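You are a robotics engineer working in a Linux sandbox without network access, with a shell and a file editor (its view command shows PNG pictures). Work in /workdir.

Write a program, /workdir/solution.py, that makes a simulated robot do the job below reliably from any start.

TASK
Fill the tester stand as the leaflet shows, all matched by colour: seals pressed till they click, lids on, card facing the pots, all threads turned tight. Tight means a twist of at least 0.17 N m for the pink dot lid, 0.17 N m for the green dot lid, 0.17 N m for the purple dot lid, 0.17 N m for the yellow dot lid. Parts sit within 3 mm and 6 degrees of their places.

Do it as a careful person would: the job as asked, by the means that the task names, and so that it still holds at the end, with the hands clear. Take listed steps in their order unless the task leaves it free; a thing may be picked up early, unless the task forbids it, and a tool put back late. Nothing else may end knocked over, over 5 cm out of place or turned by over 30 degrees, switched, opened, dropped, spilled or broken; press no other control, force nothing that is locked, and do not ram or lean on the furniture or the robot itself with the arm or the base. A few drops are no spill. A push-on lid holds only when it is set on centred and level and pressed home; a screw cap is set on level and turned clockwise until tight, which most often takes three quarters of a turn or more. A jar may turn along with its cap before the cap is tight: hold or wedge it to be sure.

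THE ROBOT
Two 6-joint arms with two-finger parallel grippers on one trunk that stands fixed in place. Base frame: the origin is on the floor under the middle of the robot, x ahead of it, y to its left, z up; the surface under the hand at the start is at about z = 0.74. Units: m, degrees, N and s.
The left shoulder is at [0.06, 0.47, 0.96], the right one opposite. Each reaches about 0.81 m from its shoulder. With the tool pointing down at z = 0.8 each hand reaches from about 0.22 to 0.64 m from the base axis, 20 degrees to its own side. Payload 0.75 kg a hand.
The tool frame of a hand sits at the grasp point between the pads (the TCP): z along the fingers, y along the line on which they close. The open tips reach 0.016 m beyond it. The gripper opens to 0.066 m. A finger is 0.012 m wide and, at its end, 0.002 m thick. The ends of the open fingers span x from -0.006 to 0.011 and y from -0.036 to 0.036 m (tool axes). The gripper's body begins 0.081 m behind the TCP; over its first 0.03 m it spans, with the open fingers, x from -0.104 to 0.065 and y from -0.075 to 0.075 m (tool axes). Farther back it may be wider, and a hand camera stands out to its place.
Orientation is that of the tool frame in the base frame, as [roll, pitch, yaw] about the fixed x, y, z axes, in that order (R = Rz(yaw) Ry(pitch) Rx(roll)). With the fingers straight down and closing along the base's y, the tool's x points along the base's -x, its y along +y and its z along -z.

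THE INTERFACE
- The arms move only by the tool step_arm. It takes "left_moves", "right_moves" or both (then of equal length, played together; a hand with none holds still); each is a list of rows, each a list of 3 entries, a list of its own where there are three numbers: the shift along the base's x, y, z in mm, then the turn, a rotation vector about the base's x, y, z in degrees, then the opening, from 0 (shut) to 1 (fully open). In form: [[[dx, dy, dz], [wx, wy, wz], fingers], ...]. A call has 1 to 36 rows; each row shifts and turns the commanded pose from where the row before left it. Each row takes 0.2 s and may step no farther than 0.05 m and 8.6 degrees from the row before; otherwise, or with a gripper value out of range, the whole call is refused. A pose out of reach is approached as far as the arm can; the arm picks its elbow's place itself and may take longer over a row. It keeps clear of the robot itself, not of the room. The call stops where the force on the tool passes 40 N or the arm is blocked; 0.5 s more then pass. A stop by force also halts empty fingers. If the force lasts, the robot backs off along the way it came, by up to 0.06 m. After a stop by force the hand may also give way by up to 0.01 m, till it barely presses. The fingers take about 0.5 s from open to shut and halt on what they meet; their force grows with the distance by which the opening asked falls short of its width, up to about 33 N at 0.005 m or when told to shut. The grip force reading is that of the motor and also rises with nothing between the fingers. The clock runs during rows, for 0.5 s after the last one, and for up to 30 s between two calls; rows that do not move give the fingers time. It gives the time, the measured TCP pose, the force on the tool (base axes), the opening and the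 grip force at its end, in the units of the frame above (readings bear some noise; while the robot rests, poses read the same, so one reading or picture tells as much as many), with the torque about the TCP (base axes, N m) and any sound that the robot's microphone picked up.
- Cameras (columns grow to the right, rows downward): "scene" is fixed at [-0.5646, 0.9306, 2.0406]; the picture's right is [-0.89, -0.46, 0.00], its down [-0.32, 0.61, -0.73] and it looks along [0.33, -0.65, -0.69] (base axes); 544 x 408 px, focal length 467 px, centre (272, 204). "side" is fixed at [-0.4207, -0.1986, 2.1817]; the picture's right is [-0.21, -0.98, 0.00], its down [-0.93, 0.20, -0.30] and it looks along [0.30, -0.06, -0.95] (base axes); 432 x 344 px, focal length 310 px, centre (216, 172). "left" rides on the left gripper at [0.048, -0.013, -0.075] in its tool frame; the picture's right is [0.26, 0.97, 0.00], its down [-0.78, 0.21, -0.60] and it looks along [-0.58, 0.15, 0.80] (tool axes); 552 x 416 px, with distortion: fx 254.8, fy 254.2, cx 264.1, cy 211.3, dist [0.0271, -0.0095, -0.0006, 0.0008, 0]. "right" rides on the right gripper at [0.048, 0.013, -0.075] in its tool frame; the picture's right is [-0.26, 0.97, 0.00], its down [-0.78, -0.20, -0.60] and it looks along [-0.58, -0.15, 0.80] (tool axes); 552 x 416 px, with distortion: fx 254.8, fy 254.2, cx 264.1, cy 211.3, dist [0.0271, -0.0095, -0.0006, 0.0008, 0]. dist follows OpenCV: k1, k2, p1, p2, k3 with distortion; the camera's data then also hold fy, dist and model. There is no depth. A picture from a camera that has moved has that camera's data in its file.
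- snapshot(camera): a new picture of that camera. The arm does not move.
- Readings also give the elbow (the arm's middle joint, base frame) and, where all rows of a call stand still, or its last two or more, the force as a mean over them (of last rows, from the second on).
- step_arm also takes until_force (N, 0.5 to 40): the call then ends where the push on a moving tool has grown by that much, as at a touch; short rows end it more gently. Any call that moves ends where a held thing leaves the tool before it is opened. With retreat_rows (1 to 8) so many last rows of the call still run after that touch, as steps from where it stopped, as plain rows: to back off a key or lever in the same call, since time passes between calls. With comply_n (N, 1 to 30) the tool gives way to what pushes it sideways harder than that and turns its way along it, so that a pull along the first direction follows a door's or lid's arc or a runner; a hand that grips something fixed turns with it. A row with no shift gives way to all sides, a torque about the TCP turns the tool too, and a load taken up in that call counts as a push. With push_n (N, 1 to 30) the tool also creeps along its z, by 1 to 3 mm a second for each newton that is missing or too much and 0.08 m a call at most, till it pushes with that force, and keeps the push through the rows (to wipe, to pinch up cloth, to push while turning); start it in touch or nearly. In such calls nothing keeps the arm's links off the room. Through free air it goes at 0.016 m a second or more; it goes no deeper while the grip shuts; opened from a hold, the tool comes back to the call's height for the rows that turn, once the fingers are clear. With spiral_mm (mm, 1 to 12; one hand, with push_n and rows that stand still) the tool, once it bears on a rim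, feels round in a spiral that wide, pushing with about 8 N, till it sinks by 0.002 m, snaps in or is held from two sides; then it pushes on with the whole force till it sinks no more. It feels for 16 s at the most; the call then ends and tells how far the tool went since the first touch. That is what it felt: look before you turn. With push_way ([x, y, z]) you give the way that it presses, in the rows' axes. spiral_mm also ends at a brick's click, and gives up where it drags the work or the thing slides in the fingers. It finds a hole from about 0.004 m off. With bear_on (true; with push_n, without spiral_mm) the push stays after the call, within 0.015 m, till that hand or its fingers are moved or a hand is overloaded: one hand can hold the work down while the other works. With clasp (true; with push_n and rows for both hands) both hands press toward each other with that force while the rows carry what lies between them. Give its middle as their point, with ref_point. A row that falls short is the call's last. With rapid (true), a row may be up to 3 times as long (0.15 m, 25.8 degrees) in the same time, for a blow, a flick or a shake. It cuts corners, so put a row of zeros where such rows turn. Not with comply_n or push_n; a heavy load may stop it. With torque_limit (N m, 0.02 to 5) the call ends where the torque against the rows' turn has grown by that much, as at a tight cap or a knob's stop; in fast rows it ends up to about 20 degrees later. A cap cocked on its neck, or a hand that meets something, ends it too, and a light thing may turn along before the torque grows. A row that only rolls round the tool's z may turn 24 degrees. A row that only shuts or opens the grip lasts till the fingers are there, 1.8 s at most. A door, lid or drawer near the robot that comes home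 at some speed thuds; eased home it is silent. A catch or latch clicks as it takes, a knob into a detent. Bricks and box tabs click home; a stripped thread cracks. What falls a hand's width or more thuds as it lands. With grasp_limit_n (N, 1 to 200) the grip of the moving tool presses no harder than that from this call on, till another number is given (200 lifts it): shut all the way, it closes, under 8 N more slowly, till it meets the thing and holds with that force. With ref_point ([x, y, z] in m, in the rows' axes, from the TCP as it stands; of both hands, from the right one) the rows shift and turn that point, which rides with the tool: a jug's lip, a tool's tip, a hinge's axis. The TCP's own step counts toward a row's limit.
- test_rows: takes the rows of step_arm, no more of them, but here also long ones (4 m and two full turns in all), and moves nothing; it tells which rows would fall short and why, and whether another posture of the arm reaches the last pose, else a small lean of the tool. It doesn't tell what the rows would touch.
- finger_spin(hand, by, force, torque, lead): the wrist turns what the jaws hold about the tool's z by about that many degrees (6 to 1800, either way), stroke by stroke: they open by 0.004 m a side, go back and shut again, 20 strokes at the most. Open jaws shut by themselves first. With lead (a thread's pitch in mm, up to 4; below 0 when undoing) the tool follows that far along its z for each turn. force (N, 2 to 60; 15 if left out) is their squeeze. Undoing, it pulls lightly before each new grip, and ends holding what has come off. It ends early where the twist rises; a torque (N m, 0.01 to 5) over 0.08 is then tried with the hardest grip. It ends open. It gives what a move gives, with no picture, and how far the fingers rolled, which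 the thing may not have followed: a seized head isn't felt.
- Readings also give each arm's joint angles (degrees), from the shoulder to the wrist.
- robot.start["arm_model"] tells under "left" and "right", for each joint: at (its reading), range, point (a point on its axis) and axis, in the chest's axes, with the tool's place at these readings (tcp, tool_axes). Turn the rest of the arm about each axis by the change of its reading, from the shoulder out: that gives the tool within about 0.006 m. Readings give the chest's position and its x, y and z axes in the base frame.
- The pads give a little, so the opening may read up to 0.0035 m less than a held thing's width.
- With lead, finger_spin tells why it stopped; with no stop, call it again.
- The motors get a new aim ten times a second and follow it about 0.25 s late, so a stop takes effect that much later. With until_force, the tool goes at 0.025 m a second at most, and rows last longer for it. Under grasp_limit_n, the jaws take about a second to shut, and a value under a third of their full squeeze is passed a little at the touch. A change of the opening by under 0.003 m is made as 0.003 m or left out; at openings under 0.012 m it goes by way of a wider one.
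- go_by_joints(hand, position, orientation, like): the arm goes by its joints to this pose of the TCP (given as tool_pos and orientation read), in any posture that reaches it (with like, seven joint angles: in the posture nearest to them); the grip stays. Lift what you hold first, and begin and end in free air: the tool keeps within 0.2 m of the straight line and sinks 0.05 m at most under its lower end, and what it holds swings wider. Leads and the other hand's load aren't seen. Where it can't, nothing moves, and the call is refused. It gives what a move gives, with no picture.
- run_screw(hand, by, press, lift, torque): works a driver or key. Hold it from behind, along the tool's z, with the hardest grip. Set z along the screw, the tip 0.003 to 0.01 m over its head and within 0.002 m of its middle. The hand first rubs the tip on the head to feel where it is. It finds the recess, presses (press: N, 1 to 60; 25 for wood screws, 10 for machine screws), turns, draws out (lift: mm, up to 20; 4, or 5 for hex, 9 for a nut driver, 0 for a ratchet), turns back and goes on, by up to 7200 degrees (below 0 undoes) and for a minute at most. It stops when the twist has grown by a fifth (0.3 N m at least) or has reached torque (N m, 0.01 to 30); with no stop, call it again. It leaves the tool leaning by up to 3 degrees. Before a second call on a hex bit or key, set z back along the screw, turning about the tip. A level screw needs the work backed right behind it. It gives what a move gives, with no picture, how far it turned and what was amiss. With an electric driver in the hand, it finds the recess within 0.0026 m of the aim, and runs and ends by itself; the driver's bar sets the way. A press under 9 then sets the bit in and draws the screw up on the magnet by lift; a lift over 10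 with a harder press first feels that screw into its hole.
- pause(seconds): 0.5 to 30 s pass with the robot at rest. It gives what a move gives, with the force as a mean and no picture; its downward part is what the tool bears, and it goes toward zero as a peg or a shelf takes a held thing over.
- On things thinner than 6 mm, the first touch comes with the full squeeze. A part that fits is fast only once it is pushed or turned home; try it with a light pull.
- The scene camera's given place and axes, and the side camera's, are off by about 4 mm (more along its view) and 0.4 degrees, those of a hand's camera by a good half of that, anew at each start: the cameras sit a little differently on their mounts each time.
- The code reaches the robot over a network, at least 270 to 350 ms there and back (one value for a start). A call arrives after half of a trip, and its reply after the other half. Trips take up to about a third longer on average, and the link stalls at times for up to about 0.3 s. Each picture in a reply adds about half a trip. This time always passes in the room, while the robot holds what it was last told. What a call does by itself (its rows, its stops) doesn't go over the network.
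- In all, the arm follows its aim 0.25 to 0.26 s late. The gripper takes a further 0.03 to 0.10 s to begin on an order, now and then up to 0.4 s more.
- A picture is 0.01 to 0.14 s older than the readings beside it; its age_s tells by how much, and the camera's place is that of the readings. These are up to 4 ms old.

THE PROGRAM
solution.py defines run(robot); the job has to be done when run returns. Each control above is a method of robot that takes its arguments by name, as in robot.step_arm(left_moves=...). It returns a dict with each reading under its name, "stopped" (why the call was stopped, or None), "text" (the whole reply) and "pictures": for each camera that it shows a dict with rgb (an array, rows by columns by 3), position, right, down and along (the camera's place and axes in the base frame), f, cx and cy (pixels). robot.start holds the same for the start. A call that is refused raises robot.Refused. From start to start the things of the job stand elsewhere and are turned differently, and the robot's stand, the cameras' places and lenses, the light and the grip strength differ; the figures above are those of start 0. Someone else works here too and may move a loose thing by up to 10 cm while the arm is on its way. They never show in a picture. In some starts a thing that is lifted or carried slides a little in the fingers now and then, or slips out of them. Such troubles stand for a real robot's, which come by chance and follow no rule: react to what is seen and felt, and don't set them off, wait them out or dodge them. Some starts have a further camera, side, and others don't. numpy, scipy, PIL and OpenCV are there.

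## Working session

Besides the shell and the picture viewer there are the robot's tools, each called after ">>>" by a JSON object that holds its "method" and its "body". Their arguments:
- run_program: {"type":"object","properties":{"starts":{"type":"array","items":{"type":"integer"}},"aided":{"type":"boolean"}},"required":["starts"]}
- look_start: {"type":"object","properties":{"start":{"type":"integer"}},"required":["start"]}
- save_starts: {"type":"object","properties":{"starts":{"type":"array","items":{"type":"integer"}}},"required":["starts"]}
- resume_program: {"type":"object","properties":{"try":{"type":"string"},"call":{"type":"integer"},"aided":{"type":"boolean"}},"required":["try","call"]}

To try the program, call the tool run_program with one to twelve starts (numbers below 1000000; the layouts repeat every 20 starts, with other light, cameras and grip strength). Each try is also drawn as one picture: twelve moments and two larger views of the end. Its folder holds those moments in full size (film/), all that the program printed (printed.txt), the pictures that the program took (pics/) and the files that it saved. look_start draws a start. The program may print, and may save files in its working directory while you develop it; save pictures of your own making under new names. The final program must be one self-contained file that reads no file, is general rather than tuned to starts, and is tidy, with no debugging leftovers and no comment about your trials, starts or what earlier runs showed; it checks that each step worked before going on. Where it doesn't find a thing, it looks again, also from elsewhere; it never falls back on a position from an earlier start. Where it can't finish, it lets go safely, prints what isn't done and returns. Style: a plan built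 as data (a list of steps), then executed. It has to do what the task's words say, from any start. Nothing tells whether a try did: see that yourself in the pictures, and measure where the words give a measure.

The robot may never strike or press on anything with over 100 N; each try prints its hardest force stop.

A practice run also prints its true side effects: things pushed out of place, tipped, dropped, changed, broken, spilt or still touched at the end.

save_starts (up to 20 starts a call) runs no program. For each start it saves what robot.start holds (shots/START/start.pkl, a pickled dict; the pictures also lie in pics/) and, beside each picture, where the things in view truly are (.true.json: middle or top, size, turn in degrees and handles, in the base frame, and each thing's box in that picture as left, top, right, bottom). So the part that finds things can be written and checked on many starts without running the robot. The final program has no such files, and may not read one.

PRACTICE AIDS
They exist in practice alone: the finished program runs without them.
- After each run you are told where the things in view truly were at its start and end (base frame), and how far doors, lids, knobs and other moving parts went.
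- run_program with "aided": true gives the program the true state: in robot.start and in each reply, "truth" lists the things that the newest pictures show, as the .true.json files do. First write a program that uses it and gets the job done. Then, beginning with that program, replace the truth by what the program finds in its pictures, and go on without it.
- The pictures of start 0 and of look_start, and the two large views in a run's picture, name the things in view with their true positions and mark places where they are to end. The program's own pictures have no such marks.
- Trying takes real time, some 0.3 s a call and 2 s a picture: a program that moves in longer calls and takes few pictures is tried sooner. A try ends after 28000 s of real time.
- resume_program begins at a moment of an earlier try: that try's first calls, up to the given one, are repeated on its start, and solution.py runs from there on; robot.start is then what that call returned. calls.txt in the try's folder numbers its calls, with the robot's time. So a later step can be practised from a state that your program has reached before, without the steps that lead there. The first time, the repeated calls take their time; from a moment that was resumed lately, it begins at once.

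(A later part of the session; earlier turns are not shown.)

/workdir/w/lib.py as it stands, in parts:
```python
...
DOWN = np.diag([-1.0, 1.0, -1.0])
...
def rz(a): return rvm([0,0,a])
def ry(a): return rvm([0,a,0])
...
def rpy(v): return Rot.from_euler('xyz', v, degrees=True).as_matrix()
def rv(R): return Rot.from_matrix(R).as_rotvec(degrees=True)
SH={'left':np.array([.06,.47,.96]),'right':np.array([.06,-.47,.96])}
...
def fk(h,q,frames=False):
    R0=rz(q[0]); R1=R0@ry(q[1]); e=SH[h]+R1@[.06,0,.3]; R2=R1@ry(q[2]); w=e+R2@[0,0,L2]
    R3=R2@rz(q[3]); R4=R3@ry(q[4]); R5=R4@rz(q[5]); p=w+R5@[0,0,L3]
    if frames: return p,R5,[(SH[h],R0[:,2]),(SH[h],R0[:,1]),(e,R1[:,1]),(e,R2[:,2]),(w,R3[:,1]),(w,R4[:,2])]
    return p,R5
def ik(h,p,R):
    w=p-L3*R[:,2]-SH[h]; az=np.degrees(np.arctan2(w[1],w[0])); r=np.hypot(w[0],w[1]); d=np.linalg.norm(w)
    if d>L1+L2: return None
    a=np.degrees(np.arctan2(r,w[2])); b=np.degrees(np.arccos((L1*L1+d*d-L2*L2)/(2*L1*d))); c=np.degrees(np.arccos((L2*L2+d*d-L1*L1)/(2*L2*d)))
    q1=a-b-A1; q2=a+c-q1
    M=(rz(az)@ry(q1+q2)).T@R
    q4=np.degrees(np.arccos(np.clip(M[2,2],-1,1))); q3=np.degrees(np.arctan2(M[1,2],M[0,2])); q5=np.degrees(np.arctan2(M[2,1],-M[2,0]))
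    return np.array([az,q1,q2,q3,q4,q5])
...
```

```bash
cd /workdir; ls; ls w runs; wc -l w/*.py; cat w/lib.py
```

```text
pics
runs
shots
solution.py
start0
w
runs:
002_start0
003_start0
004_start0
005_start3
006_start10
007_start10

w:
a.png
b.png
ba.py
ba3.pkl
base.py
c.png
devfit.py
e1.py
e2.py
e3.py
e3h.py
e4.py
fing.pkl
fing.py
fing2.py
fing3.py
fit.py
kin.py
lag.py
left0.png
left1.png
lib.py
mask_left.png
mask_right.png
mk.sh
mont.py
right0.png
right1.png
scene0.png
scene1.png
truth.py
vt.py
   59 w/ba.py
   31 w/base.py
   58 w/devfit.py
   19 w/e1.py
   26 w/e2.py
   28 w/e3.py
   19 w/e3h.py
   25 w/e4.py
   17 w/fing.py
   61 w/fing2.py
   58 w/fing3.py
   62 w/fit.py
   24 w/kin.py
   15 w/lag.py
   96 w/lib.py
   13 w/mont.py
    6 w/truth.py
   42 w/vt.py
  659 total
import numpy as np, cv2, time, pickle
from scipy.spatial.transform import Rotation as Rot
from scipy.optimize import least_squares
np.set_printoptions(precision=4, suppress=True, linewidth=200)
DOWN = np.diag([-1.0, 1.0, -1.0])
def rvm(v): return Rot.from_rotvec(v, degrees=True).as_matrix()
def rz(a): return rvm([0,0,a])
def ry(a): return rvm([0,a,0])
def rx(a): return rvm([a,0,0])
def rpy(v): return Rot.from_euler('xyz', v, degrees=True).as_matrix()
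def rv(R): return Rot.from_matrix(R).as_rotvec(degrees=True)
SH={'left':np.array([.06,.47,.96]),'right':np.array([.06,-.47,.96])}
L1=np.hypot(.3,.06); A1=np.degrees(np.arctan2(.06,.3)); L2=.3; L3=.2
def fk(h,q,frames=False):
    R0=rz(q[0]); R1=R0@ry(q[1]); e=SH[h]+R1@[.06,0,.3]; R2=R1@ry(q[2]); w=e+R2@[0,0,L2]
    R3=R2@rz(q[3]); R4=R3@ry(q[4]); R5=R4@rz(q[5]); p=w+R5@[0,0,L3]
    if frames: return p,R5,[(SH[h],R0[:,2]),(SH[h],R0[:,1]),(e,R1[:,1]),(e,R2[:,2]),(w,R3[:,1]),(w,R4[:,2])]
    return p,R5
def ik(h,p,R):
    w=p-L3*R[:,2]-SH[h]; az=np.degrees(np.arctan2(w[1],w[0])); r=np.hypot(w[0],w[1]); d=np.linalg.norm(w)
    if d>L1+L2: return None
    a=np.degrees(np.arctan2(r,w[2])); b=np.degrees(np.arccos((L1*L1+d*d-L2*L2)/(2*L1*d))); c=np.degrees(np.arccos((L2*L2+d*d-L1*L1)/(2*L2*d)))
    q1=a-b-A1; q2=a+c-q1
    M=(rz(az)@ry(q1+q2)).T@R
    q4=np.degrees(np.arccos(np.clip(M[2,2],-1,1))); q3=np.degrees(np.arctan2(M[1,2],M[0,2])); q5=np.degrees(np.arctan2(M[2,1],-M[2,0]))
    return np.array([az,q1,q2,q3,q4,q5])
def jac(h,q):
    p,R,F=fk(h,q,True)
    return np.array([np.r_[np.cross(a,p-o),a] for o,a in F]).T
def camR(p):
    U,_,V=np.linalg.svd(np.array([p['right'],p['down'],p['along']]).T); return U@V
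def proj(p, X, R=None, t=None):
    R=camR(p) if R is None else R; t=p['position'] if t is None else t
    c=(np.asarray(X)-t)@R
    x=c[...,0]/c[...,2]; y=c[...,1]/c[...,2]
    if 'dist' in p:
        k1,k2,p1,p2,k3=p['dist']; r2=np.minimum(x*x+y*y,3); k=1+r2*(k1+r2*(k2+r2*k3))
        x,y=x*k+2*p1*x*y+p2*(r2+2*x*x), y*k+p1*(r2+2*y*y)+2*p2*x*y
    return np.stack([p['f']*x+p['cx'],p.get('fy',p['f'])*y+p['cy']],-1), c[...,2]
def nominal(h):
    s=-1 if h=='left' else 1
    r=np.array([-s*.2561,.9666,0]); a=np.array([-.5769,-s*.1528,.8024]); r/=np.linalg.norm(r); a-=r*(a@r); a/=np.linalg.norm(a)
    return np.array([r,np.cross(a,r),a]).T, np.array([.04775,s*.0125,-.0748])
PLAY=np.array([.3,.72,.48,.1,.15,.35])
STIFF=np.array([43,265,227,10,37,10.4])*np.pi/180
class Bot:
    def __init__(s, robot):
        s.r=robot; s.last=dict(robot.start); s.log=[]
        s.arms={h:Arm(s,h) for h in SH}
    def take(s, rep, tag=''):
        s.last.update(rep); s.log.append((tag,{h:fk(h,a.aim) for h,a in s.arms.items()},rep)); return rep
    def snap(s,c,tag=''): return s.take(s.r.snapshot(camera=c),tag)['pictures'][c]
    def save(s): pickle.dump(s.log, open('log.pkl','wb'))
    def T(s,n):
        for t in s.last.get('truth',[]): s.__dict__.setdefault('tr',{})[t['name']]=t
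        return s.tr[n]
    def ts(s,*ns): return ' '.join('%s %s y%d t%d %s|'%(n.split()[-1],s.T(n)['centre'],s.T(n)['yaw'],s.T(n)['tilt'],{k:v for k,v in s.T(n).items() if k not in ('name','centre','size','yaw','tilt','foot_top_z','box')} or '') for n in ns)
class Arm:
    def __init__(s,b,h):
        s.b=b; s.h=h; s.aim=s.q(); s.sag=np.zeros(6); s.dir=np.zeros(6); s.g=1.0; s.load=np.zeros(6)
    def pose(s): return np.array(s.b.last[s.h+'_tool_pos']), rpy(s.b.last[s.h+'_orientation'])
    def q(s): return ik(s.h,*s.pose())
    def force(s): return np.array(s.b.last.get(s.h+'_wrist_force'))
    def send(s,aims,gs=None,still=0,**kw):
        rows=[]; p,R=fk(s.h,s.aim); gs=gs or [s.g]*len(aims)
        for a,g in zip(list(aims)+[aims[-1]]*still,gs+[gs[-1]]*still):
            p1,R1=fk(s.h,a); rows.append([((p1-p)*1000).tolist(),rv(R1@R.T).tolist(),g]); p,R=p1,R1
        s.aim=aims[-1].copy(); s.g=gs[-1]
        r=s.b.take(s.b.r.step_arm(**{s.h+'_moves':rows},**kw))
        if r['stopped'] or 'short by' in r['text']:
            print('  !!',r['stopped'],[l for l in r['text'].split('\n') if 'short by' in l]); s.aim=s.q(); s.load*=0
        for l in r['text'].split('\n'):
            if not l.startswith(('left','right','time_s','chest')): print('  >>',l)
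        return r
    def go(s,p=None,R=None,g=None,step=.04,learn=True,F=None,dq=8,**kw):
        p0,R0=s.pose(); p=p0 if p is None else np.array(p,float); R=R0 if R is None else R
        if g is not None: s.g=g
        w=rv(R@R0.T); n=int(max(1,np.ceil(np.linalg.norm(p-p0)/step),np.ceil(np.linalg.norm(w)/(dq-1)))); q0=qp=s.q(); aims=[]
        s.dir=np.clip((s.aim-q0-s.sag-s.load)/PLAY,-1,1); l0=s.load.copy()
        for k in range(1,n+1):
            q=ik(s.h,p0+(p-p0)*k/n,rvm(w*k/n)@R0); d=q-qp
            if F is not None: s.load=l0+(jac(s.h,q).T@np.r_[F,0,0,0][:6]/STIFF-l0)*k/n
            mv=np.abs(d)>.03; s.dir=np.where(mv,np.sign(d),s.dir); qp=np.where(mv,q,qp)
            aims.append(q+s.sag+PLAY*s.dir+s.load)
        r=s.send(aims,**kw)
        if learn and not r['stopped']:
            q1=s.q(); mv=np.abs(q1-q0)>.25; s.sag=np.where(mv,s.aim-q1-PLAY*s.dir-s.load,s.sag)
        return r
    def fine(s,p,R,n=4,tol=.0004):
        for i in range(n):
            e=np.linalg.norm(s.pose()[0]-p)
            if e<tol and np.linalg.norm(rv(R@s.pose()[1].T))<.3: break
            s.go(p,R,step=.02,still=1)
            print('   fine',((s.pose()[0]-p)*1000).round(1),rv(s.pose()[1]@R.T).round(1),s.sag.round(2))
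    def grip(s,g,still=4,**kw):
        s.g=g; r=s.send([s.aim],still=still,**kw); return r[s.h+'_gripper_width'],r[s.h+'_finger_force']
```

```bash
cd /workdir; cat w/devfit.py; cat w/e3h.py; cat w/e3.py; cat w/e4.py; cat w/mk.sh
```

```text
G=dict(top=.018,wy=-.0075,wr=.025,wd=.007,pitch=.074,ty=-.045,tw=.018,th=.006,pr=.021,pi=.01875,ph=.042,pb=.0233,sr=.021,sz=.0065,dr=.0169)
def seg(a,b,n):
    a=np.array(a,float);b=np.array(b,float); t=(np.arange(n)+.5)/n
    return a+t[:,None]*(b-a), np.tile((b-a)/np.linalg.norm(b-a),(n,1))
def ring(c,r,n=40):
    a=np.arange(n)*2*np.pi/n; d=np.stack([np.cos(a),np.sin(a),0*a],1)
    return np.array(c)+r*d, np.stack([-d[:,1],d[:,0],0*a],1)
def tmodel(T,cam):
    out=[]
    def add(PT,R=np.eye(3),o=0,vis=None):
        P=PT[0]@R.T+o; Tn=PT[1]@R.T; f=((P-cam)*np.cross(Tn,[0,0,1])).sum(1)/np.linalg.norm(P-cam,axis=1)
        k=np.ones(len(P),bool) if vis is None else vis(f); out.append((P[k],Tn[k]))
    for n,t in T.items():
        c=np.array(t['centre'],float); z0,z1=t['foot_top_z']
        if n.endswith('pot'):
            add(ring([c[0],c[1],z1],G['pr']),vis=lambda f:f>.15); add(ring([c[0],c[1],z1],G['pi']),vis=lambda f:f<-.1)
        if 'seal' in n: add(ring([c[0],c[1],z0+G['sz']],G['sr']))
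        if 'dot' in n: add(ring([c[0],c[1],z1],G['dr']))
        if 'stand' in n:
            R=rz(t['yaw']); o=np.array([c[0],c[1],.74]); z=G['top']
            for k in np.array([-1.5,-.5,.5,1.5])*G['pitch']:
                add(ring([k,G['wy'],z],G['wr']),R,o,lambda f:f>.3)
                x0,x1,y0,y1=k-G['tw'],k+G['tw'],G['ty']-G['th'],G['ty']+G['th']
                for a,b,m in (((x0,y0),(x1,y0),10),((x1,y0),(x1,y1),4),((x1,y1),(x0,y1),10),((x0,y1),(x0,y0),4)): add(seg([*a,z],[*b,z],m),R,o)
    return np.vstack([o[0] for o in out]),np.vstack([o[1] for o in out])
def search(p,im,mask,P,Tn,R,t,W):
    uv,z=proj(p,P,R,t); uv2,_=proj(p,P+Tn*1e-4,R,t); d=uv2-uv; d/=np.linalg.norm(d,axis=1,keepdims=True)+1e-12
    n=np.stack([d[:,1],-d[:,0]],1); s=np.arange(-W-1,W+1.01,.5)
    ok=(z>.03)&(z<.45)&(uv[:,0]>W+2)&(uv[:,0]<549-W)&(uv[:,1]>W+2)&(uv[:,1]<413-W)
    uv=np.where(ok[:,None],uv,100); n=np.where(ok[:,None],n,0)
    Q=(uv[:,None]+s[None,:,None]*n[:,None]).astype(np.float32)
    pr=cv2.remap(im,Q[...,0],Q[...,1],cv2.INTER_LINEAR); ok&=~cv2.remap(mask,Q[...,0],Q[...,1],cv2.INTER_NEAREST).any(1)
    g=np.linalg.norm(pr[:,2:]-pr[:,:-2],axis=2); s=s[1:-1]
    pk=(g[:,1:-1]>=g[:,2:])&(g[:,1:-1]>g[:,:-2])
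    k=((g[:,1:-1]*pk)*np.exp(-.5*(s[1:-1]/W)**2)).argmax(1)+1; i=np.arange(len(k))
    a,b,c=g[i,k-1],g[i,k],g[i,k+1]; off=s[k]+.25*(a-c)/np.minimum(a-2*b+c,-1e-6)
    ok&=pk[i,k-1]&(b>5)
    return ok,uv+np.clip(off,-W,W)[:,None]*n,n,b
def apply(R,t,x): return Rot.from_rotvec(x[3:]).as_matrix()@R, t+x[:3]
def fmask(p,mount,w):
    m=np.zeros((416,552),np.uint8)
    for s in (-1,1):
        y=s*w/2
        P=np.array([[.0095,y-s*.001,.016],[-.001,y-s*.001,.016],[.0095,y+s*.004,.016],[.022,y+s*.025,-.04],[-.022,y+s*.004,-.04],[-.022,y+s*.03,-.04],[.02,y,-.035]])
        cv2.fillConvexPoly(m,cv2.convexHull(proj(p,P,*mount)[0].astype(np.int32)),1)
    return m
def truefit(p,T,mask,R0,t0,tries=10):
    im=cv2.GaussianBlur(p['rgb'].astype(np.float32),(0,0),.7); rng=np.random.default_rng(0); best=None; P,Tn=tmodel(T,t0)
    for k in range(tries):
        R,t=apply(R0,t0,np.r_[rng.normal(0,.003,3),rng.normal(0,.02,3)]*(k>0))
        for W in (12,9,6,4,3,2):
            ok,uv,n,b=search(p,im,mask,P,Tn,R,t,W)
            def f(x):
                R1,t1=apply(R,t,x); return np.r_[((proj(p,P[ok],R1,t1)[0]-uv[ok])*n[ok]).sum(1),(t1-t0)/.01,rv(R1@R0.T)/3]
            s=least_squares(f,np.zeros(6),loss='cauchy',f_scale=max(.5,W/4),max_nfev=5); R,t=apply(R,t,s.x)
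        sc=(np.exp(-s.fun[:-6]**2)*np.minimum(b[ok],25)).sum()
        if best is None or sc>best[2]: best=(R,t,sc)
    return best
class Dev:
    def __init__(s,robot,X):
        s.b=Bot(robot); s.L=s.b.arms['left']; s.R=s.b.arms['right']; s.b.T('tester stand') if 'truth' in robot.start and robot.start['time_s']==0 else None
        s.mount={}; s.E={h:(np.eye(3),np.zeros(3)) for h in SH}
        for h in SH:
            R,t=nominal(h); s.mount[h]=apply(R,np.array([.048,np.sign(t[1])*.013,-.075])-[.00025,0,-.0002],np.array(X[h]))
    def look(s,a,skip=(),tries=10):
        b=s.b; p=b.snap(a.h); b.T(b.last['truth'][0]['name']); Rn,tn=nominal(a.h); Rr=camR(p)@Rn.T; pr=p['position']-Rr@tn
        Rm,tm=s.mount[a.h]; dR,dp=s.E[a.h]
        R,t,sc=truefit(p,{n:t for n,t in b.tr.items() if n not in skip},fmask(p,s.mount[a.h],b.last[a.h+'_gripper_width']),dR@Rr@Rm,pr+dp+dR@Rr@tm,tries)
        Rt=R@Rm.T; pt=t-Rt@tm; s.E[a.h]=(Rt@Rr.T,pt-pr); print('look',a.h,'tcp',pt,'err',((pt-pr)*1000).round(1),rv(Rt@Rr.T).round(1),int(sc))
    def rd(s,a,p,R): return np.array(p)-s.E[a.h][1], s.E[a.h][0].T@R
    def true(s,a): p,R=a.pose(); return p+s.E[a.h][1], s.E[a.h][0]@R
    def go(s,a,p,R,**kw): return a.go(*s.rd(a,p,R),**kw)
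    def fine(s,a,p,R,**kw): a.fine(*s.rd(a,p,R),**kw)
    def st(s,a,*n): print('  tcp',s.true(a)[0],'tilt',s.true(a)[1][:2,2]*57.3,'F',s.b.last[a.h+'_wrist_force'],s.b.last[a.h+'_torque'],'w',s.b.last[a.h+'_gripper_width'],s.b.ts(*n))
    def well(s,k):
        t=s.b.T('tester stand'); return np.r_[t['centre'][:2],0]+rz(t['yaw'])@[(k-1.5)*.074,G['wy'],0]
def Z(p,z): return np.array([p[0],p[1],z])
X10={'left':[0.00149, 0.00116, -0.00033, 0.00199, -0.00032, -0.00407],'right':[-0.00212, -0.0018, 0.00483, -0.00026, 0.00026, 0.00212]}
def run(robot):
    d=Dev(robot,X10); b=d.b; L,R=d.L,d.R
    c=np.array(b.T('yellow pot')['centre']); Rt=DOWN; off=Rt@[-.003,0,0]
    d.go(L,Z(c,.86),Rt); d.look(L); d.fine(L,Z(c+off,.815),Rt); d.look(L,tries=1); d.fine(L,Z(c+off,.812),Rt)
    d.go(L,Z(c+off,.778),Rt,step=.008,still=1); d.st(L,'yellow pot')
    print(L.grip(0,grasp_limit_n=15)); d.st(L,'yellow pot')
    d.go(L,Z(c+off,.85),Rt,step=.02); d.st(L,'yellow pot')
    w=d.well(3); Rt=rz(-79)@DOWN; off=Rt@[-.003,0,0]
    d.go(L,Z(w+off,.83),Rt); d.look(L,['yellow pot']); d.fine(L,Z(w+off,.80),Rt); d.look(L,['yellow pot'],1); d.st(L,'yellow pot'); print('well',w)
    tgt=Z(w+off,.797)
    for i in range(2):
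        d.fine(L,tgt,Rt); d.st(L,'yellow pot'); tgt=d.true(L)[0]+Z(w-b.T('yellow pot')['centre'],0)
    for z in (.794,.791,.788,.785,.782,.779):
        d.go(L,Z(tgt,z),Rt,step=.002,learn=False); d.st(L,'yellow pot','tester stand')
    L.grip(1); d.st(L,'yellow pot'); b.snap('left')
    d.go(L,Z(tgt,.88),Rt); d.go(L,[.33,.25,.98],DOWN); d.st(L,'yellow pot','tester stand')
    # seal
    c=np.array(b.T('yellow seal')['centre']); Rt=DOWN; off=Rt@[-.004,0,0]
    d.go(R,Z(c,.84),Rt,g=.5); d.look(R); d.fine(R,Z(c+off,.79),Rt); d.look(R,tries=1); d.fine(R,Z(c+off,.785),Rt)
    d.go(R,Z(c+off,.7685),Rt,step=.004,still=1); d.st(R,'yellow seal')
    print(R.grip(0)); d.st(R,'yellow seal'); b.snap('right')
    d.go(R,Z(c+off,.85),Rt,step=.02); d.st(R,'yellow seal')
    w=np.array(b.T('yellow pot')['centre']); Rt=rz(45)@DOWN; off=Rt@[-.004,0,0]
    d.go(R,Z(w+off,.85),Rt); b.snap('right'); tgt=Z(w+off,.828)
    for i in range(3):
        d.fine(R,tgt,Rt); d.st(R,'yellow seal','yellow pot'); tgt=Z(d.true(R)[0]+w-b.T('yellow seal')['centre'],.828)
    b.snap('right'); b.save()
X10={'left':[0.00149, 0.00116, -0.00033, 0.00199, -0.00032, -0.00407],'right':[-0.00212, -0.0018, 0.00483, -0.00026, 0.00026, 0.00212]}
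PLAY*=.55
def run(robot):
    d=Dev(robot,X10); b=d.b; L,R=d.L,d.R
    R_=R; R.g=0; d.E['right']=(rvm([1.6,-.4,-5.6]),np.array([-.0022,.0045,-.0004]))
    Rt=rz(45)@DOWN; tgt=np.array([.3195,.0203,.826])
    N=('yellow seal','yellow pot','tester stand')
    for z in (.825,.822,.819,.816,.813):
        d.go(R,Z(tgt,z),Rt,step=.002,learn=False); d.st(R,*N)
    for F in (4,8,12,16,20,25):
        d.go(R,Z(tgt,.812),Rt,F=[0,0,-F],learn=False,still=3); d.st(R,*N); print(F,b.last.get('right_mean force'),(R.aim-R.q()).round(2))
    b.snap('right')
    d.go(R,Z(tgt,.812),Rt,F=[0,0,0],learn=False,still=1); d.st(R,*N)
    R.grip(.5); d.go(R,Z(tgt,.86),Rt); b.snap('right'); d.st(R,*N)
    d.go(R,[.416,-.272,.86],DOWN,g=1); b.snap('right')
    c=np.array(b.T('yellow dot lid')['centre']); Rt=DOWN; off=Rt@[-.001,0,0]
    d.fine(R,Z(c+off,.80),Rt); d.look(R,['yellow seal','yellow pot'],tries=3); d.fine(R,Z(c+off,.792),Rt)
    d.go(R,Z(c+off,.767),Rt,step=.004,still=1); d.st(R,'yellow dot lid')
    print(R.grip(0)); d.st(R,'yellow dot lid'); b.snap('right')
    d.go(R,Z(c+off,.87),Rt,step=.02); d.st(R,'yellow dot lid')
    w=np.array(b.T('yellow pot')['centre']); Rt=rz(190)@DOWN
    d.go(R,Z(w,.87),rz(95)@DOWN); d.go(R,Z(w,.86),Rt); b.snap('right'); tgt=Z(w,.84)
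    for i in range(3):
        d.fine(R,tgt,Rt,n=2); d.st(R,'yellow dot lid','yellow pot'); tgt=Z(d.true(R)[0]+w-b.T('yellow dot lid')['centre'],.83)
    b.snap('right'); b.save(); print(R.q(),R.sag,tgt)
#!/bin/bash
cd /workdir/w; cat lib.py devfit.py "$@" > ../solution.py
```

```bash
cd /workdir; cat runs/007_start10/printed.txt | cut -c1-260; ls runs/007_start10; cat runs/007_start10/calls.txt | cut -c1-200 | tail -50
```

```text
  tcp [0.319  0.0239 0.8284] tilt [0.4105 0.5171] F [3.4, 8.2, -0.2] [-0.06, 0.08, 0.03] w 0.0128 seal [0.316, 0.021, 0.813] y135 t1 | pot [0.317, 0.018, 0.773] y-168 t0 | stand [0.427, 0.032, 0.754] y-169 t0 |
  tcp [0.3179 0.023  0.8252] tilt [0.275  0.6565] F [0.9, 1.5, -1.6] [0.02, -0.05, -0.07] w 0.0128 seal [0.315, 0.021, 0.81] y135 t1 | pot [0.317, 0.018, 0.773] y-168 t0 | stand [0.427, 0.032, 0.754] y-169 t0 |
  tcp [0.3185 0.0241 0.8255] tilt [0.4163 0.7993] F [0.5, 1.3, -1.0] [-0.1, -0.01, 0.07] w 0.0128 seal [0.316, 0.022, 0.811] y135 t1 | pot [0.317, 0.018, 0.773] y-168 t0 | stand [0.427, 0.032, 0.754] y-169 t0 |
  tcp [0.3189 0.0245 0.8227] tilt [0.764  1.1561] F [3.3, 6.5, 0.2] [-0.05, 0.05, 0.01] w 0.0128 seal [0.317, 0.022, 0.808] y135 t1 | pot [0.317, 0.018, 0.773] y-168 t0 | stand [0.427, 0.032, 0.754] y-169 t0 |
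  tcp [0.319  0.0236 0.8231] tilt [0.6952 0.9434] F [-1.9, -5.4, 0.7] [-0.07, -0.03, 0.09] w 0.0128 seal [0.317, 0.021, 0.808] y135 t1 | pot [0.317, 0.018, 0.773] y-168 t0 | stand [0.427, 0.032, 0.754] y-169 t0 |
  tcp [0.3191 0.0238 0.8215] tilt [0.6941 0.943 ] F [-0.7, -1.7, 1.0] [-0.06, 0.05, 0.08] w 0.0128 seal [0.317, 0.022, 0.806] y135 t1 | pot [0.317, 0.018, 0.773] y-168 t0 | stand [0.427, 0.032, 0.754] y-169 t0 |
4 [-1.5, -2.89, 1.41] [-0.39  1.91 -0.08  0.15  0.28  0.36]
  tcp [0.3184 0.0232 0.8174] tilt [0.4812 0.8708] F [0.4, 2.8, 2.3] [-0.03, -0.02, 0.05] w 0.0128 seal [0.316, 0.021, 0.802] y135 t1 | pot [0.317, 0.018, 0.773] y-168 t0 | stand [0.427, 0.032, 0.754] y-169 t0 |
8 [0.65, 1.12, 1.8] [-0.38  2.13 -0.13  0.04  0.65  0.31]
  tcp [0.3184 0.0231 0.817 ] tilt [0.4101 0.9412] F [-0.1, 1.5, 8.5] [0.01, 0.04, -0.02] w 0.0128 seal [0.316, 0.021, 0.802] y135 t1 | pot [0.317, 0.018, 0.773] y-168 t0 | stand [0.427, 0.032, 0.754] y-169 t0 |
12 [0.35, 0.74, 7.36] [-0.34  2.62  0.06 -0.13  0.72  0.38]
  tcp [0.3183 0.023  0.817 ] tilt [0.4109 0.7998] F [-1.6, -2.0, 9.8] [0.27, -0.09, -0.01] w 0.0128 seal [0.316, 0.021, 0.802] y135 t1 | pot [0.317, 0.018, 0.773] y-168 t0 | stand [0.427, 0.032, 0.754] y-169 t0 |
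16 [-0.76, -0.72, 10.49] [-0.37  3.03  0.48 -0.02  0.51  0.32]
  tcp [0.3183 0.023  0.8169] tilt [0.3398 0.8701] F [0.8, 0.5, 14.5] [0.26, 0.16, -0.01] w 0.0128 seal [0.316, 0.021, 0.802] y135 t1 | pot [0.317, 0.018, 0.773] y-168 t0 | stand [0.427, 0.032, 0.754] y-169 t0 |
20 [0.76, 1.26, 14.97] [-0.33  3.51  0.72 -0.08  0.52  0.39]
  tcp [0.3182 0.0232 0.8168] tilt [0.4805 1.0122] F [3.1, 5.0, 19.1] [0.11, 0.22, 0.02] w 0.0128 seal [0.316, 0.021, 0.802] y135 t2 | pot [0.317, 0.018, 0.773] y-168 t0 | stand [0.427, 0.032, 0.754] y-169 t0 |
25 [2.52, 4.8, 19.15] [-0.37  4.24  0.8   0.    0.82  0.34]
  tcp [0.3183 0.0228 0.8182] tilt [0.2702 0.6576] F [-3.3, -5.9, -1.4] [0.1, 0.02, -0.02] w 0.0128 seal [0.316, 0.02, 0.803] y135 t2 | pot [0.317, 0.018, 0.773] y-168 t0 | stand [0.427, 0.032, 0.754] y-169 t0 |
  tcp [0.32   0.024  0.8652] tilt [0.41   0.6585] F [-0.2, -1.2, -2.7] [0.01, -0.06, -0.02] w 0.0328 seal [0.317, 0.018, 0.798] y135 t0 | pot [0.317, 0.018, 0.773] y-168 t0 | stand [0.427, 0.032, 0.754] y-169 t0 |
   fine [-3.1 -2.1  3.1] [ 0.6 -0.8 -0.2] [-1.42  3.38 -1.2   0.9   0.23 -1.37]
   fine [-2.6 -1.9 -1.6] [-0.2  0.4  0. ] [-1.42  3.41 -1.67  0.9   0.24 -1.37]
   fine [ 0.4 -0.6 -0.9] [-0.2  0.5  0. ] [-1.42  3.03 -1.2   0.9  -0.37 -1.37]
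   fine [ 2.4  0.5 -0.7] [-0.  -0.1  0. ] [-1.42  3.03 -1.2   0.9  -0.45 -1.37]
look right tcp [ 0.4228 -0.2734  0.7995] err [-0.5  3.4 -0.1] [ 1.5 -0.8 -5.5] 2712
   fine [2.5 1.2 1.7] [ 0.3 -0.5 -0.4] [-1.42  3.12 -0.93  0.85 -0.28 -1.72]
   fine [ 0.1 -0.1 -0.1] [ 0.2 -0.2  0.2] [-1.42  3.12 -1.12  0.85 -0.28 -1.46]
  tcp [ 0.4174 -0.2727  0.7681] tilt [0.293  0.0442] F [1.1, 0.0, 2.7] [-0.01, 0.05, 0.01] w 0.066 lid [0.417, -0.272, 0.756] y90 t0 |
(0.0494, 33.3)
  tcp [ 0.4174 -0.273   0.7679] tilt [ 0.388  -0.0538] F [3.0, -0.6, 6.0] [-0.02, 0.13, 0.01] w 0.0494 lid [0.417, -0.274, 0.756] y90 t0 |
  tcp [ 0.421  -0.2701  0.865 ] tilt [-0.5033 -0.1608] F [0.4, -0.9, -3.4] [-0.01, -0.08, -0.05] w 0.0494 lid [0.419, -0.271, 0.854] y90 t1 |
   fine [-4.9 -8.9 -9. ] [-1.2  0.4  0.8] [ 0.56 -4.    8.94 -2.05 -9.67  1.65]
   fine [0.1 1.7 6.2] [ 0.5 -0.4  0.1] [ 0.56 -3.44  9.11 -2.05 -9.77  1.57]
  tcp [0.3171 0.0197 0.8462] tilt [0.4554 0.4549] F [-4.8, -9.9, 0.3] [0.04, -0.03, 0.03] w 0.0484 lid [0.316, 0.021, 0.832] y-67 t1 | pot [0.317, 0.018, 0.773] y-168 t0 |
   fine [-1.2  2.2  2.5] [ 0.3 -0.1  0.2] [ 0.56 -3.3   9.34 -2.05 -9.79  1.57]
   fine [-1.4  0.5 -0.5] [0.2 0.  0.2] [ 0.56 -3.3   8.97 -2.05 -9.42  1.57]
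  tcp [0.3167 0.0172 0.8295] tilt [0.0004 0.169 ] F [0.5, 1.0, 2.2] [-0.01, -0.07, -0.06] w 0.0484 lid [0.316, 0.018, 0.815] y-67 t1 | pot [0.317, 0.018, 0.773] y-168 t0 |
   fine [-1.2 -1.2 -0.6] [-0.7  0.4  0.2] [  0.56  -3.63   9.46  -2.05 -10.37   1.57]
   fine [ 0.3  0.8 -3.2] [ 0.1 -0.1  0.2] [ 0.56 -3.63  9.45 -2.05 -9.9   1.57]
  tcp [0.318  0.018  0.8268] tilt [0.1165 0.0882] F [5.3, 9.0, -0.6] [-0.07, 0.09, 0.01] w 0.0484 lid [0.317, 0.019, 0.812] y-67 t1 | pot [0.317, 0.018, 0.773] y-168 t0 |
[  61.9623   49.2771   56.8682   -0.1108   75.413  -133.7188] [ 0.5596 -3.63    9.4506 -2.0524 -9.8955  1.5717] [0.318 0.017 0.83 ]
calls.txt
film
film.png
log.pkl
pics
printed.txt
solution.py
57 81.0 s step_arm
58 82.2 s step_arm
59 83.5 s step_arm
60 84.8 s step_arm
61 86.1 s step_arm
62 87.3 s step_arm
63 88.6 s step_arm
64 89.8 s step_arm
65 91.1 s step_arm
66 92.3 s step_arm
67 93.6 s step_arm
68 95.0 s step_arm
69 96.7 s step_arm
70 98.4 s step_arm
71 100.5 s step_arm
72 102.6 s step_arm
73 104.2 s step_arm
74 105.9 s step_arm
75 107.5 s step_arm
76 109.2 s step_arm
77 110.8 s step_arm
78 112.5 s step_arm
79 112.8 s snapshot
80 114.3 s step_arm
81 116.4 s step_arm
82 117.6 s step_arm
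83 118.0 s snapshot
84 120.6 s step_arm
85 121.0 s snapshot
86 123.0 s step_arm
87 124.2 s step_arm
88 125.5 s step_arm
89 126.7 s step_arm
90 127.1 s snapshot
91 128.6 s step_arm
92 129.9 s step_arm
93 132.3 s step_arm
94 134.4 s step_arm
95 134.8 s snapshot
96 137.0 s step_arm
97 140.8 s step_arm
98 144.5 s step_arm
99 144.9 s snapshot
100 146.5 s step_arm
101 147.7 s step_arm
102 149.0 s step_arm
103 150.3 s step_arm
104 151.6 s step_arm
105 152.8 s step_arm
106 153.2 s snapshot
```

View /workdir/start0/pics/000_scene.png

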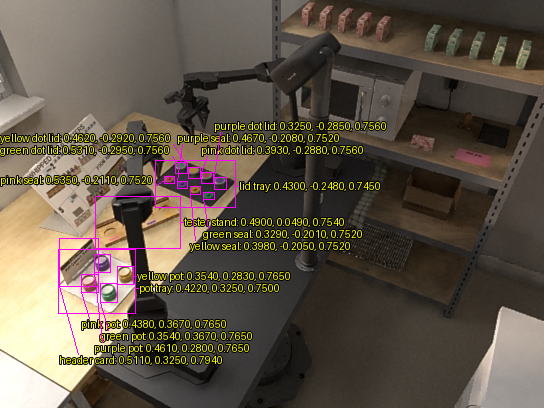

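```bash
cd /workdir/w; cat > t.py <<'E'
from lib import *
L=pickle.load(open('../runs/007_start10/log.pkl','rb'))
for i,(tag,aim,rep) in enumerate(L):
    if 'right_tool_pos' not in rep: continue
    p,R=aim['right']; pm=np.array(rep['right_tool_pos']); Rm=rpy(rep['right_orientation'])
    print(i,rep['time_s'],pm,((p-pm)*1000).round(1),rv(R@Rm.T).round(1),rep['right_joint angles'],rep['stopped'])
print(L[-2][2]['text'])
print(L[-2][2].keys())
E
python t.py
```

```text
0 95.0 [0.3212 0.0194 0.8288] [-1.7 -4.7 -8.5] [-1.1  0.6 -0.2] [62.1, 50.1, 0.0, 55.1, -0.5, 75.7, 11.3] None
1 96.7 [0.3201 0.0185 0.8256] [ 1.9 -5.1 -8.3] [-1.2  0.5 -0.6] [62.1, 50.1, 0.0, 55.8, -0.4, 75.1, 10.9] None
2 98.4 [0.3207 0.0196 0.8259] [ 2.6 -4.6 -9. ] [-1.1  0.4 -1. ] [62.1, 50.1, 0.0, 55.6, -0.4, 75.0, 10.8] None
3 100.5 [0.3211 0.02   0.8231] [  1.2  -6.8 -11.8] [-1.8  0.9 -0.8] [62.1, 50.0, 0.0, 56.3, -0.4, 73.9, 11.1] None
4 102.6 [0.3212 0.0191 0.8235] [  2.1  -4.1 -12.6] [-1.2  0.6 -0.8] [62.1, 50.0, 0.0, 56.3, -0.5, 74.2, 11.1] None
5 104.2 [0.3213 0.0193 0.8219] [  0.3  -6.4 -18. ] [-1.8  1.1 -0.8] [62.1, 50.2, 0.0, 56.3, -0.5, 74.0, 11.2] None
6 105.9 [0.3206 0.0187 0.8178] [ -0.4  -8.1 -19.8] [-2.3  1.3 -0.7] [62.1, 50.4, 0.0, 56.6, -0.4, 73.6, 11.2] None
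7 107.5 [0.3206 0.0186 0.8174] [ -1.5 -10.5 -25.3] [-3.1  1.5 -0.7] [62.1, 50.4, 0.0, 56.6, -0.3, 73.6, 11.2] None
8 109.2 [0.3205 0.0185 0.8174] [ -2.8 -12.8 -31.1] [-3.6  1.9 -0.7] [62.1, 50.4, 0.0, 56.6, -0.3, 73.6, 11.2] None
9 110.8 [0.3205 0.0185 0.8173] [ -4.3 -15.3 -36.8] [-4.2  2.2 -0.7] [62.1, 50.4, 0.0, 56.7, -0.3, 73.6, 11.2] None
10 112.5 [0.3204 0.0187 0.8172] [ -6.  -18.6 -43.9] [-5.2  2.7 -0.7] [62.0, 50.3, 0.0, 56.9, -0.3, 73.3, 11.2] None
12 114.3 [0.3205 0.0183 0.8186] [ 2.8 -3.3 -8.7] [-0.9  0.2 -0.6] [62.0, 50.5, 0.0, 56.3, -0.3, 74.1, 11.2] None
13 116.4 [0.322  0.0192 0.8187] [ 1.3 -4.2 -8.8] [-1.2  0.6 -0.6] [62.0, 50.4, 0.0, 56.3, -0.6, 73.7, 11.2] None
14 117.6 [0.3222 0.0195 0.8656] [ 1.5 -3.  -0. ] [-0.2  0.1 -0.6] [62.0, 47.9, 0.0, 52.0, -0.5, 80.9, 11.2] None
16 120.6 [ 0.4125 -0.2709  0.8726] [  1.1  -9.6 -14.9] [ 0.1  1.5 -1. ] [30.5, 18.0, 0.0, 103.0, -2.5, 59.4, 25.4] None
18 123.0 [ 0.4171 -0.2786  0.8035] [ -0.4 -10.  -23.1] [-0.8  3.  -0.7] [28.8, 25.6, 0.0, 106.6, -1.6, 48.0, 24.4] None
19 124.2 [ 0.4176 -0.2784  0.7988] [  3.9  -5.  -19.9] [-0.5  2.2 -0.3] [28.8, 26.9, 0.0, 105.4, -1.6, 49.2, 24.1] None
20 125.5 [ 0.4206 -0.2771  0.7995] [  3.8  -4.8 -19.1] [-0.3  1.8 -0.7] [28.8, 27.4, 0.0, 104.4, -1.6, 49.8, 24.1] None
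21 126.7 [ 0.4226 -0.276   0.7997] [  1.1  -6.2 -14.6] [-0.   1.5 -0.6] [28.8, 27.4, 0.0, 104.4, -1.7, 49.2, 24.2] None
23 128.6 [ 0.421  -0.2742  0.7938] [ -1.4  -7.9 -22.7] [-0.6  2.5 -0.3] [28.9, 28.0, 0.0, 104.8, -1.3, 48.1, 24.6] None
24 129.9 [ 0.4186 -0.2755  0.792 ] [ -1.9  -8.6 -22.5] [-0.9  2.8 -0.1] [28.9, 28.0, 0.0, 105.2, -1.2, 48.1, 24.0] None
25 132.3 [ 0.4179 -0.2761  0.7682] [ -0.6  -7.8 -23.2] [-0.7  2.6 -0.7] [29.0, 31.0, 0.0, 105.8, -1.4, 44.4, 24.2] None
26 134.4 [ 0.4179 -0.2764  0.768 ] [ -0.6  -7.5 -23. ] [-0.6  2.7 -0.6] [29.0, 31.0, 0.0, 105.8, -1.6, 44.3, 24.5] None
28 137.0 [ 0.4215 -0.2735  0.8651] [ 4.7 -4.6 -9.3] [ 0.3  1.2 -0.5] [29.0, 20.6, 0.0, 100.6, -1.0, 60.8, 23.6] None
29 140.8 [0.3246 0.0135 0.8642] [  0.1  -3.7 -14.6] [-1.6 -1.9 -0.1] [60.1, 48.9, 0.0, 50.4, 3.3, 83.6, -40.9] None
30 144.5 [0.3209 0.0168 0.8653] [ -3.2  -6.6 -14.3] [ 2.4 -3.6  0.6] [62.0, 52.0, 0.0, 44.5, -0.5, 89.0, -133.3] None
32 146.5 [0.3126 0.0057 0.8311] [-2.  -3.3 -4.2] [ 3.7 -3.7 -0.1] [62.1, 47.6, 0.0, 59.4, -0.3, 75.9, -134.1] None
33 147.7 [0.3176 0.0163 0.8463] [  1.2  -4.9 -15. ] [ 2.7 -3.3 -0.8] [62.2, 47.9, 0.0, 55.8, -0.2, 77.4, -133.5] None
34 149.0 [0.3174 0.0155 0.8326] [  0.3  -9.5 -19.8] [ 2.  -3.1 -0.3] [62.1, 48.9, 0.0, 56.6, -0.1, 75.9, -133.6] None
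35 150.3 [0.3172 0.0138 0.8296] [ -0.2  -9.2 -19.3] [ 1.8 -3.1 -0.3] [62.0, 48.9, 0.0, 57.1, 0.0, 75.5, -133.7] None
36 151.6 [0.317  0.0126 0.8295] [  1.3  -4.9 -14.7] [ 2.9 -3.8 -0.7] [62.0, 49.4, 0.0, 56.2, -0.1, 76.8, -133.8] None
37 152.8 [0.3185 0.0146 0.8269] [ 0.3 -5.9 -6.5] [ 3.2 -3.8 -0.7] [62.0, 49.4, 0.0, 56.8, -0.1, 75.4, -133.8] None
time_s: 152.8
left_tool_pos: [0.3284, 0.2529, 0.9905]
left_orientation: [-178.8, 1.5, -178.9]
left_wrist_force: [0.7, -0.9, -0.1]
left_torque: [0.02, 0.03, -0.01]
left_gripper_width: 0.066
left_finger_force: 0.0
left_joint angles: [39.0, -2.3, 0.0, 106.2, 0.0, 74.3, 40.1]
left_elbow: [0.0969, 0.44, 1.262]
right_tool_pos: [0.3185, 0.0146, 0.8269]
right_orientation: [178.8, 1.0, 15.7]
right_wrist_force: [5.3, 9.0, -0.6]
right_torque: [-0.07, 0.09, 0.01]
right_gripper_width: 0.0484
right_finger_force: 29.8
right_joint angles: [62.0, 49.4, 0.0, 56.8, -0.1, 75.4, -133.8]
right_elbow: [0.185, -0.2351, 1.11]
right joints allow a turn about the tool's z of: [300.0, -40.0]
chest position: [0.0001, -0.0001, 0.9599]
chest axes: [[1.0, 0.0, 0.0], [0.0, 1.0, 0.0], [0.0, 0.0, 1.0]]
dict_keys(['stopped', 'text', 'time_s', 'left_tool_pos', 'left_orientation', 'left_wrist_force', 'left_torque', 'left_gripper_width', 'left_finger_force', 'left_joint angles', 'left_elbow', 'right_tool_pos', 'right_orientation', 'right_wrist_force', 'right_torque', 'right_gripper_width', 'right_finger_force', 'right_joint angles', 'right_elbow', "right joints allow a turn about the tool's z of", 'chest position', 'chest axes', 'truth', 'pictures'])
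```

```bash
cd /workdir/w; cat > s1.py <<'E'
def run(robot):
    log=[]; cmd={}
    def rec(tag,r):
        log.append((tag,{h:(c[0].copy(),c[1].copy()) for h,c in cmd.items()},{k:v for k,v in r.items() if k not in('pictures','truth','arm_model')}))
        if r.get('stopped') or 'short by' in r.get('text',''): print(tag,r['text'])
    def send(tag,aims):
        rows={}
        for h in SH:
            rows[h+'_moves']=[]
            for a in aims:
                p,R=fk(h,a*([-1,1,1,-1,1,-1] if h=='left' else 1)); p0,R0=cmd[h]
                rows[h+'_moves'].append([((p-p0)*1000).tolist(),rv(R@R0.T).tolist(),1.0]); cmd[h]=(p,R)
        rec((tag,[a.copy() for a in aims]),robot.step_arm(**rows))
    def wait(t): rec(('pause',t),robot.pause(seconds=t))
    rec(('start',),robot.start); wait(1)
    rec(('zero',),robot.step_arm(left_moves=[[[0,0,0],[0,0,0],1]]*3,right_moves=[[[0,0,0],[0,0,0],1]]*3)); wait(1)
    q=ik('right',np.array([.42,-.2,.95]),DOWN)
    for h in SH:
        p,R=fk(h,q*([-1,1,1,-1,1,-1] if h=='left' else 1)); cmd[h]=(p,R)
        r=robot.go_by_joints(hand=h,position=p.tolist(),orientation=Rot.from_matrix(R).as_euler('xyz',degrees=True).tolist()); rec(('joints',h),r); print(r['text'][:300])
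    wait(.5); wait(2)
    send('zero',[q]); wait(1)
    rng=np.random.default_rng(1)
    for P,R in (([.42,-.2,.95],DOWN),([.5,-.12,.93],rz(40)@DOWN),([.33,-.3,.93],rz(100)@DOWN),([.6,-.15,.93],rz(30)@ry(-25)@DOWN)):
        q1=ik('right',np.array(P),R); n=max(1,int(np.abs(q1-q).max()/3.5)+1)
        send('move',[q+(q1-q)*k/n for k in range(1,n+1)]); q=q1; wait(.5); wait(2)
        for d in (1,-1):
            q=q+d*np.array([2,1.5,-2,2,2,2]); send('step',[q]); wait(.5); wait(3)
        for k in range(5):
            q=q+rng.normal(0,.5,6); send('small',[q])
        send('dither',[q+a*np.array([.4,.9,-.6,.4,.4,.5]) for a in (1,-.85,.7,-.55,.4,-.25,0)]); wait(3)
    pickle.dump(log,open('log.pkl','wb'))
E
cat lib.py s1.py > ../solution.py
```

```text
(no output)
```

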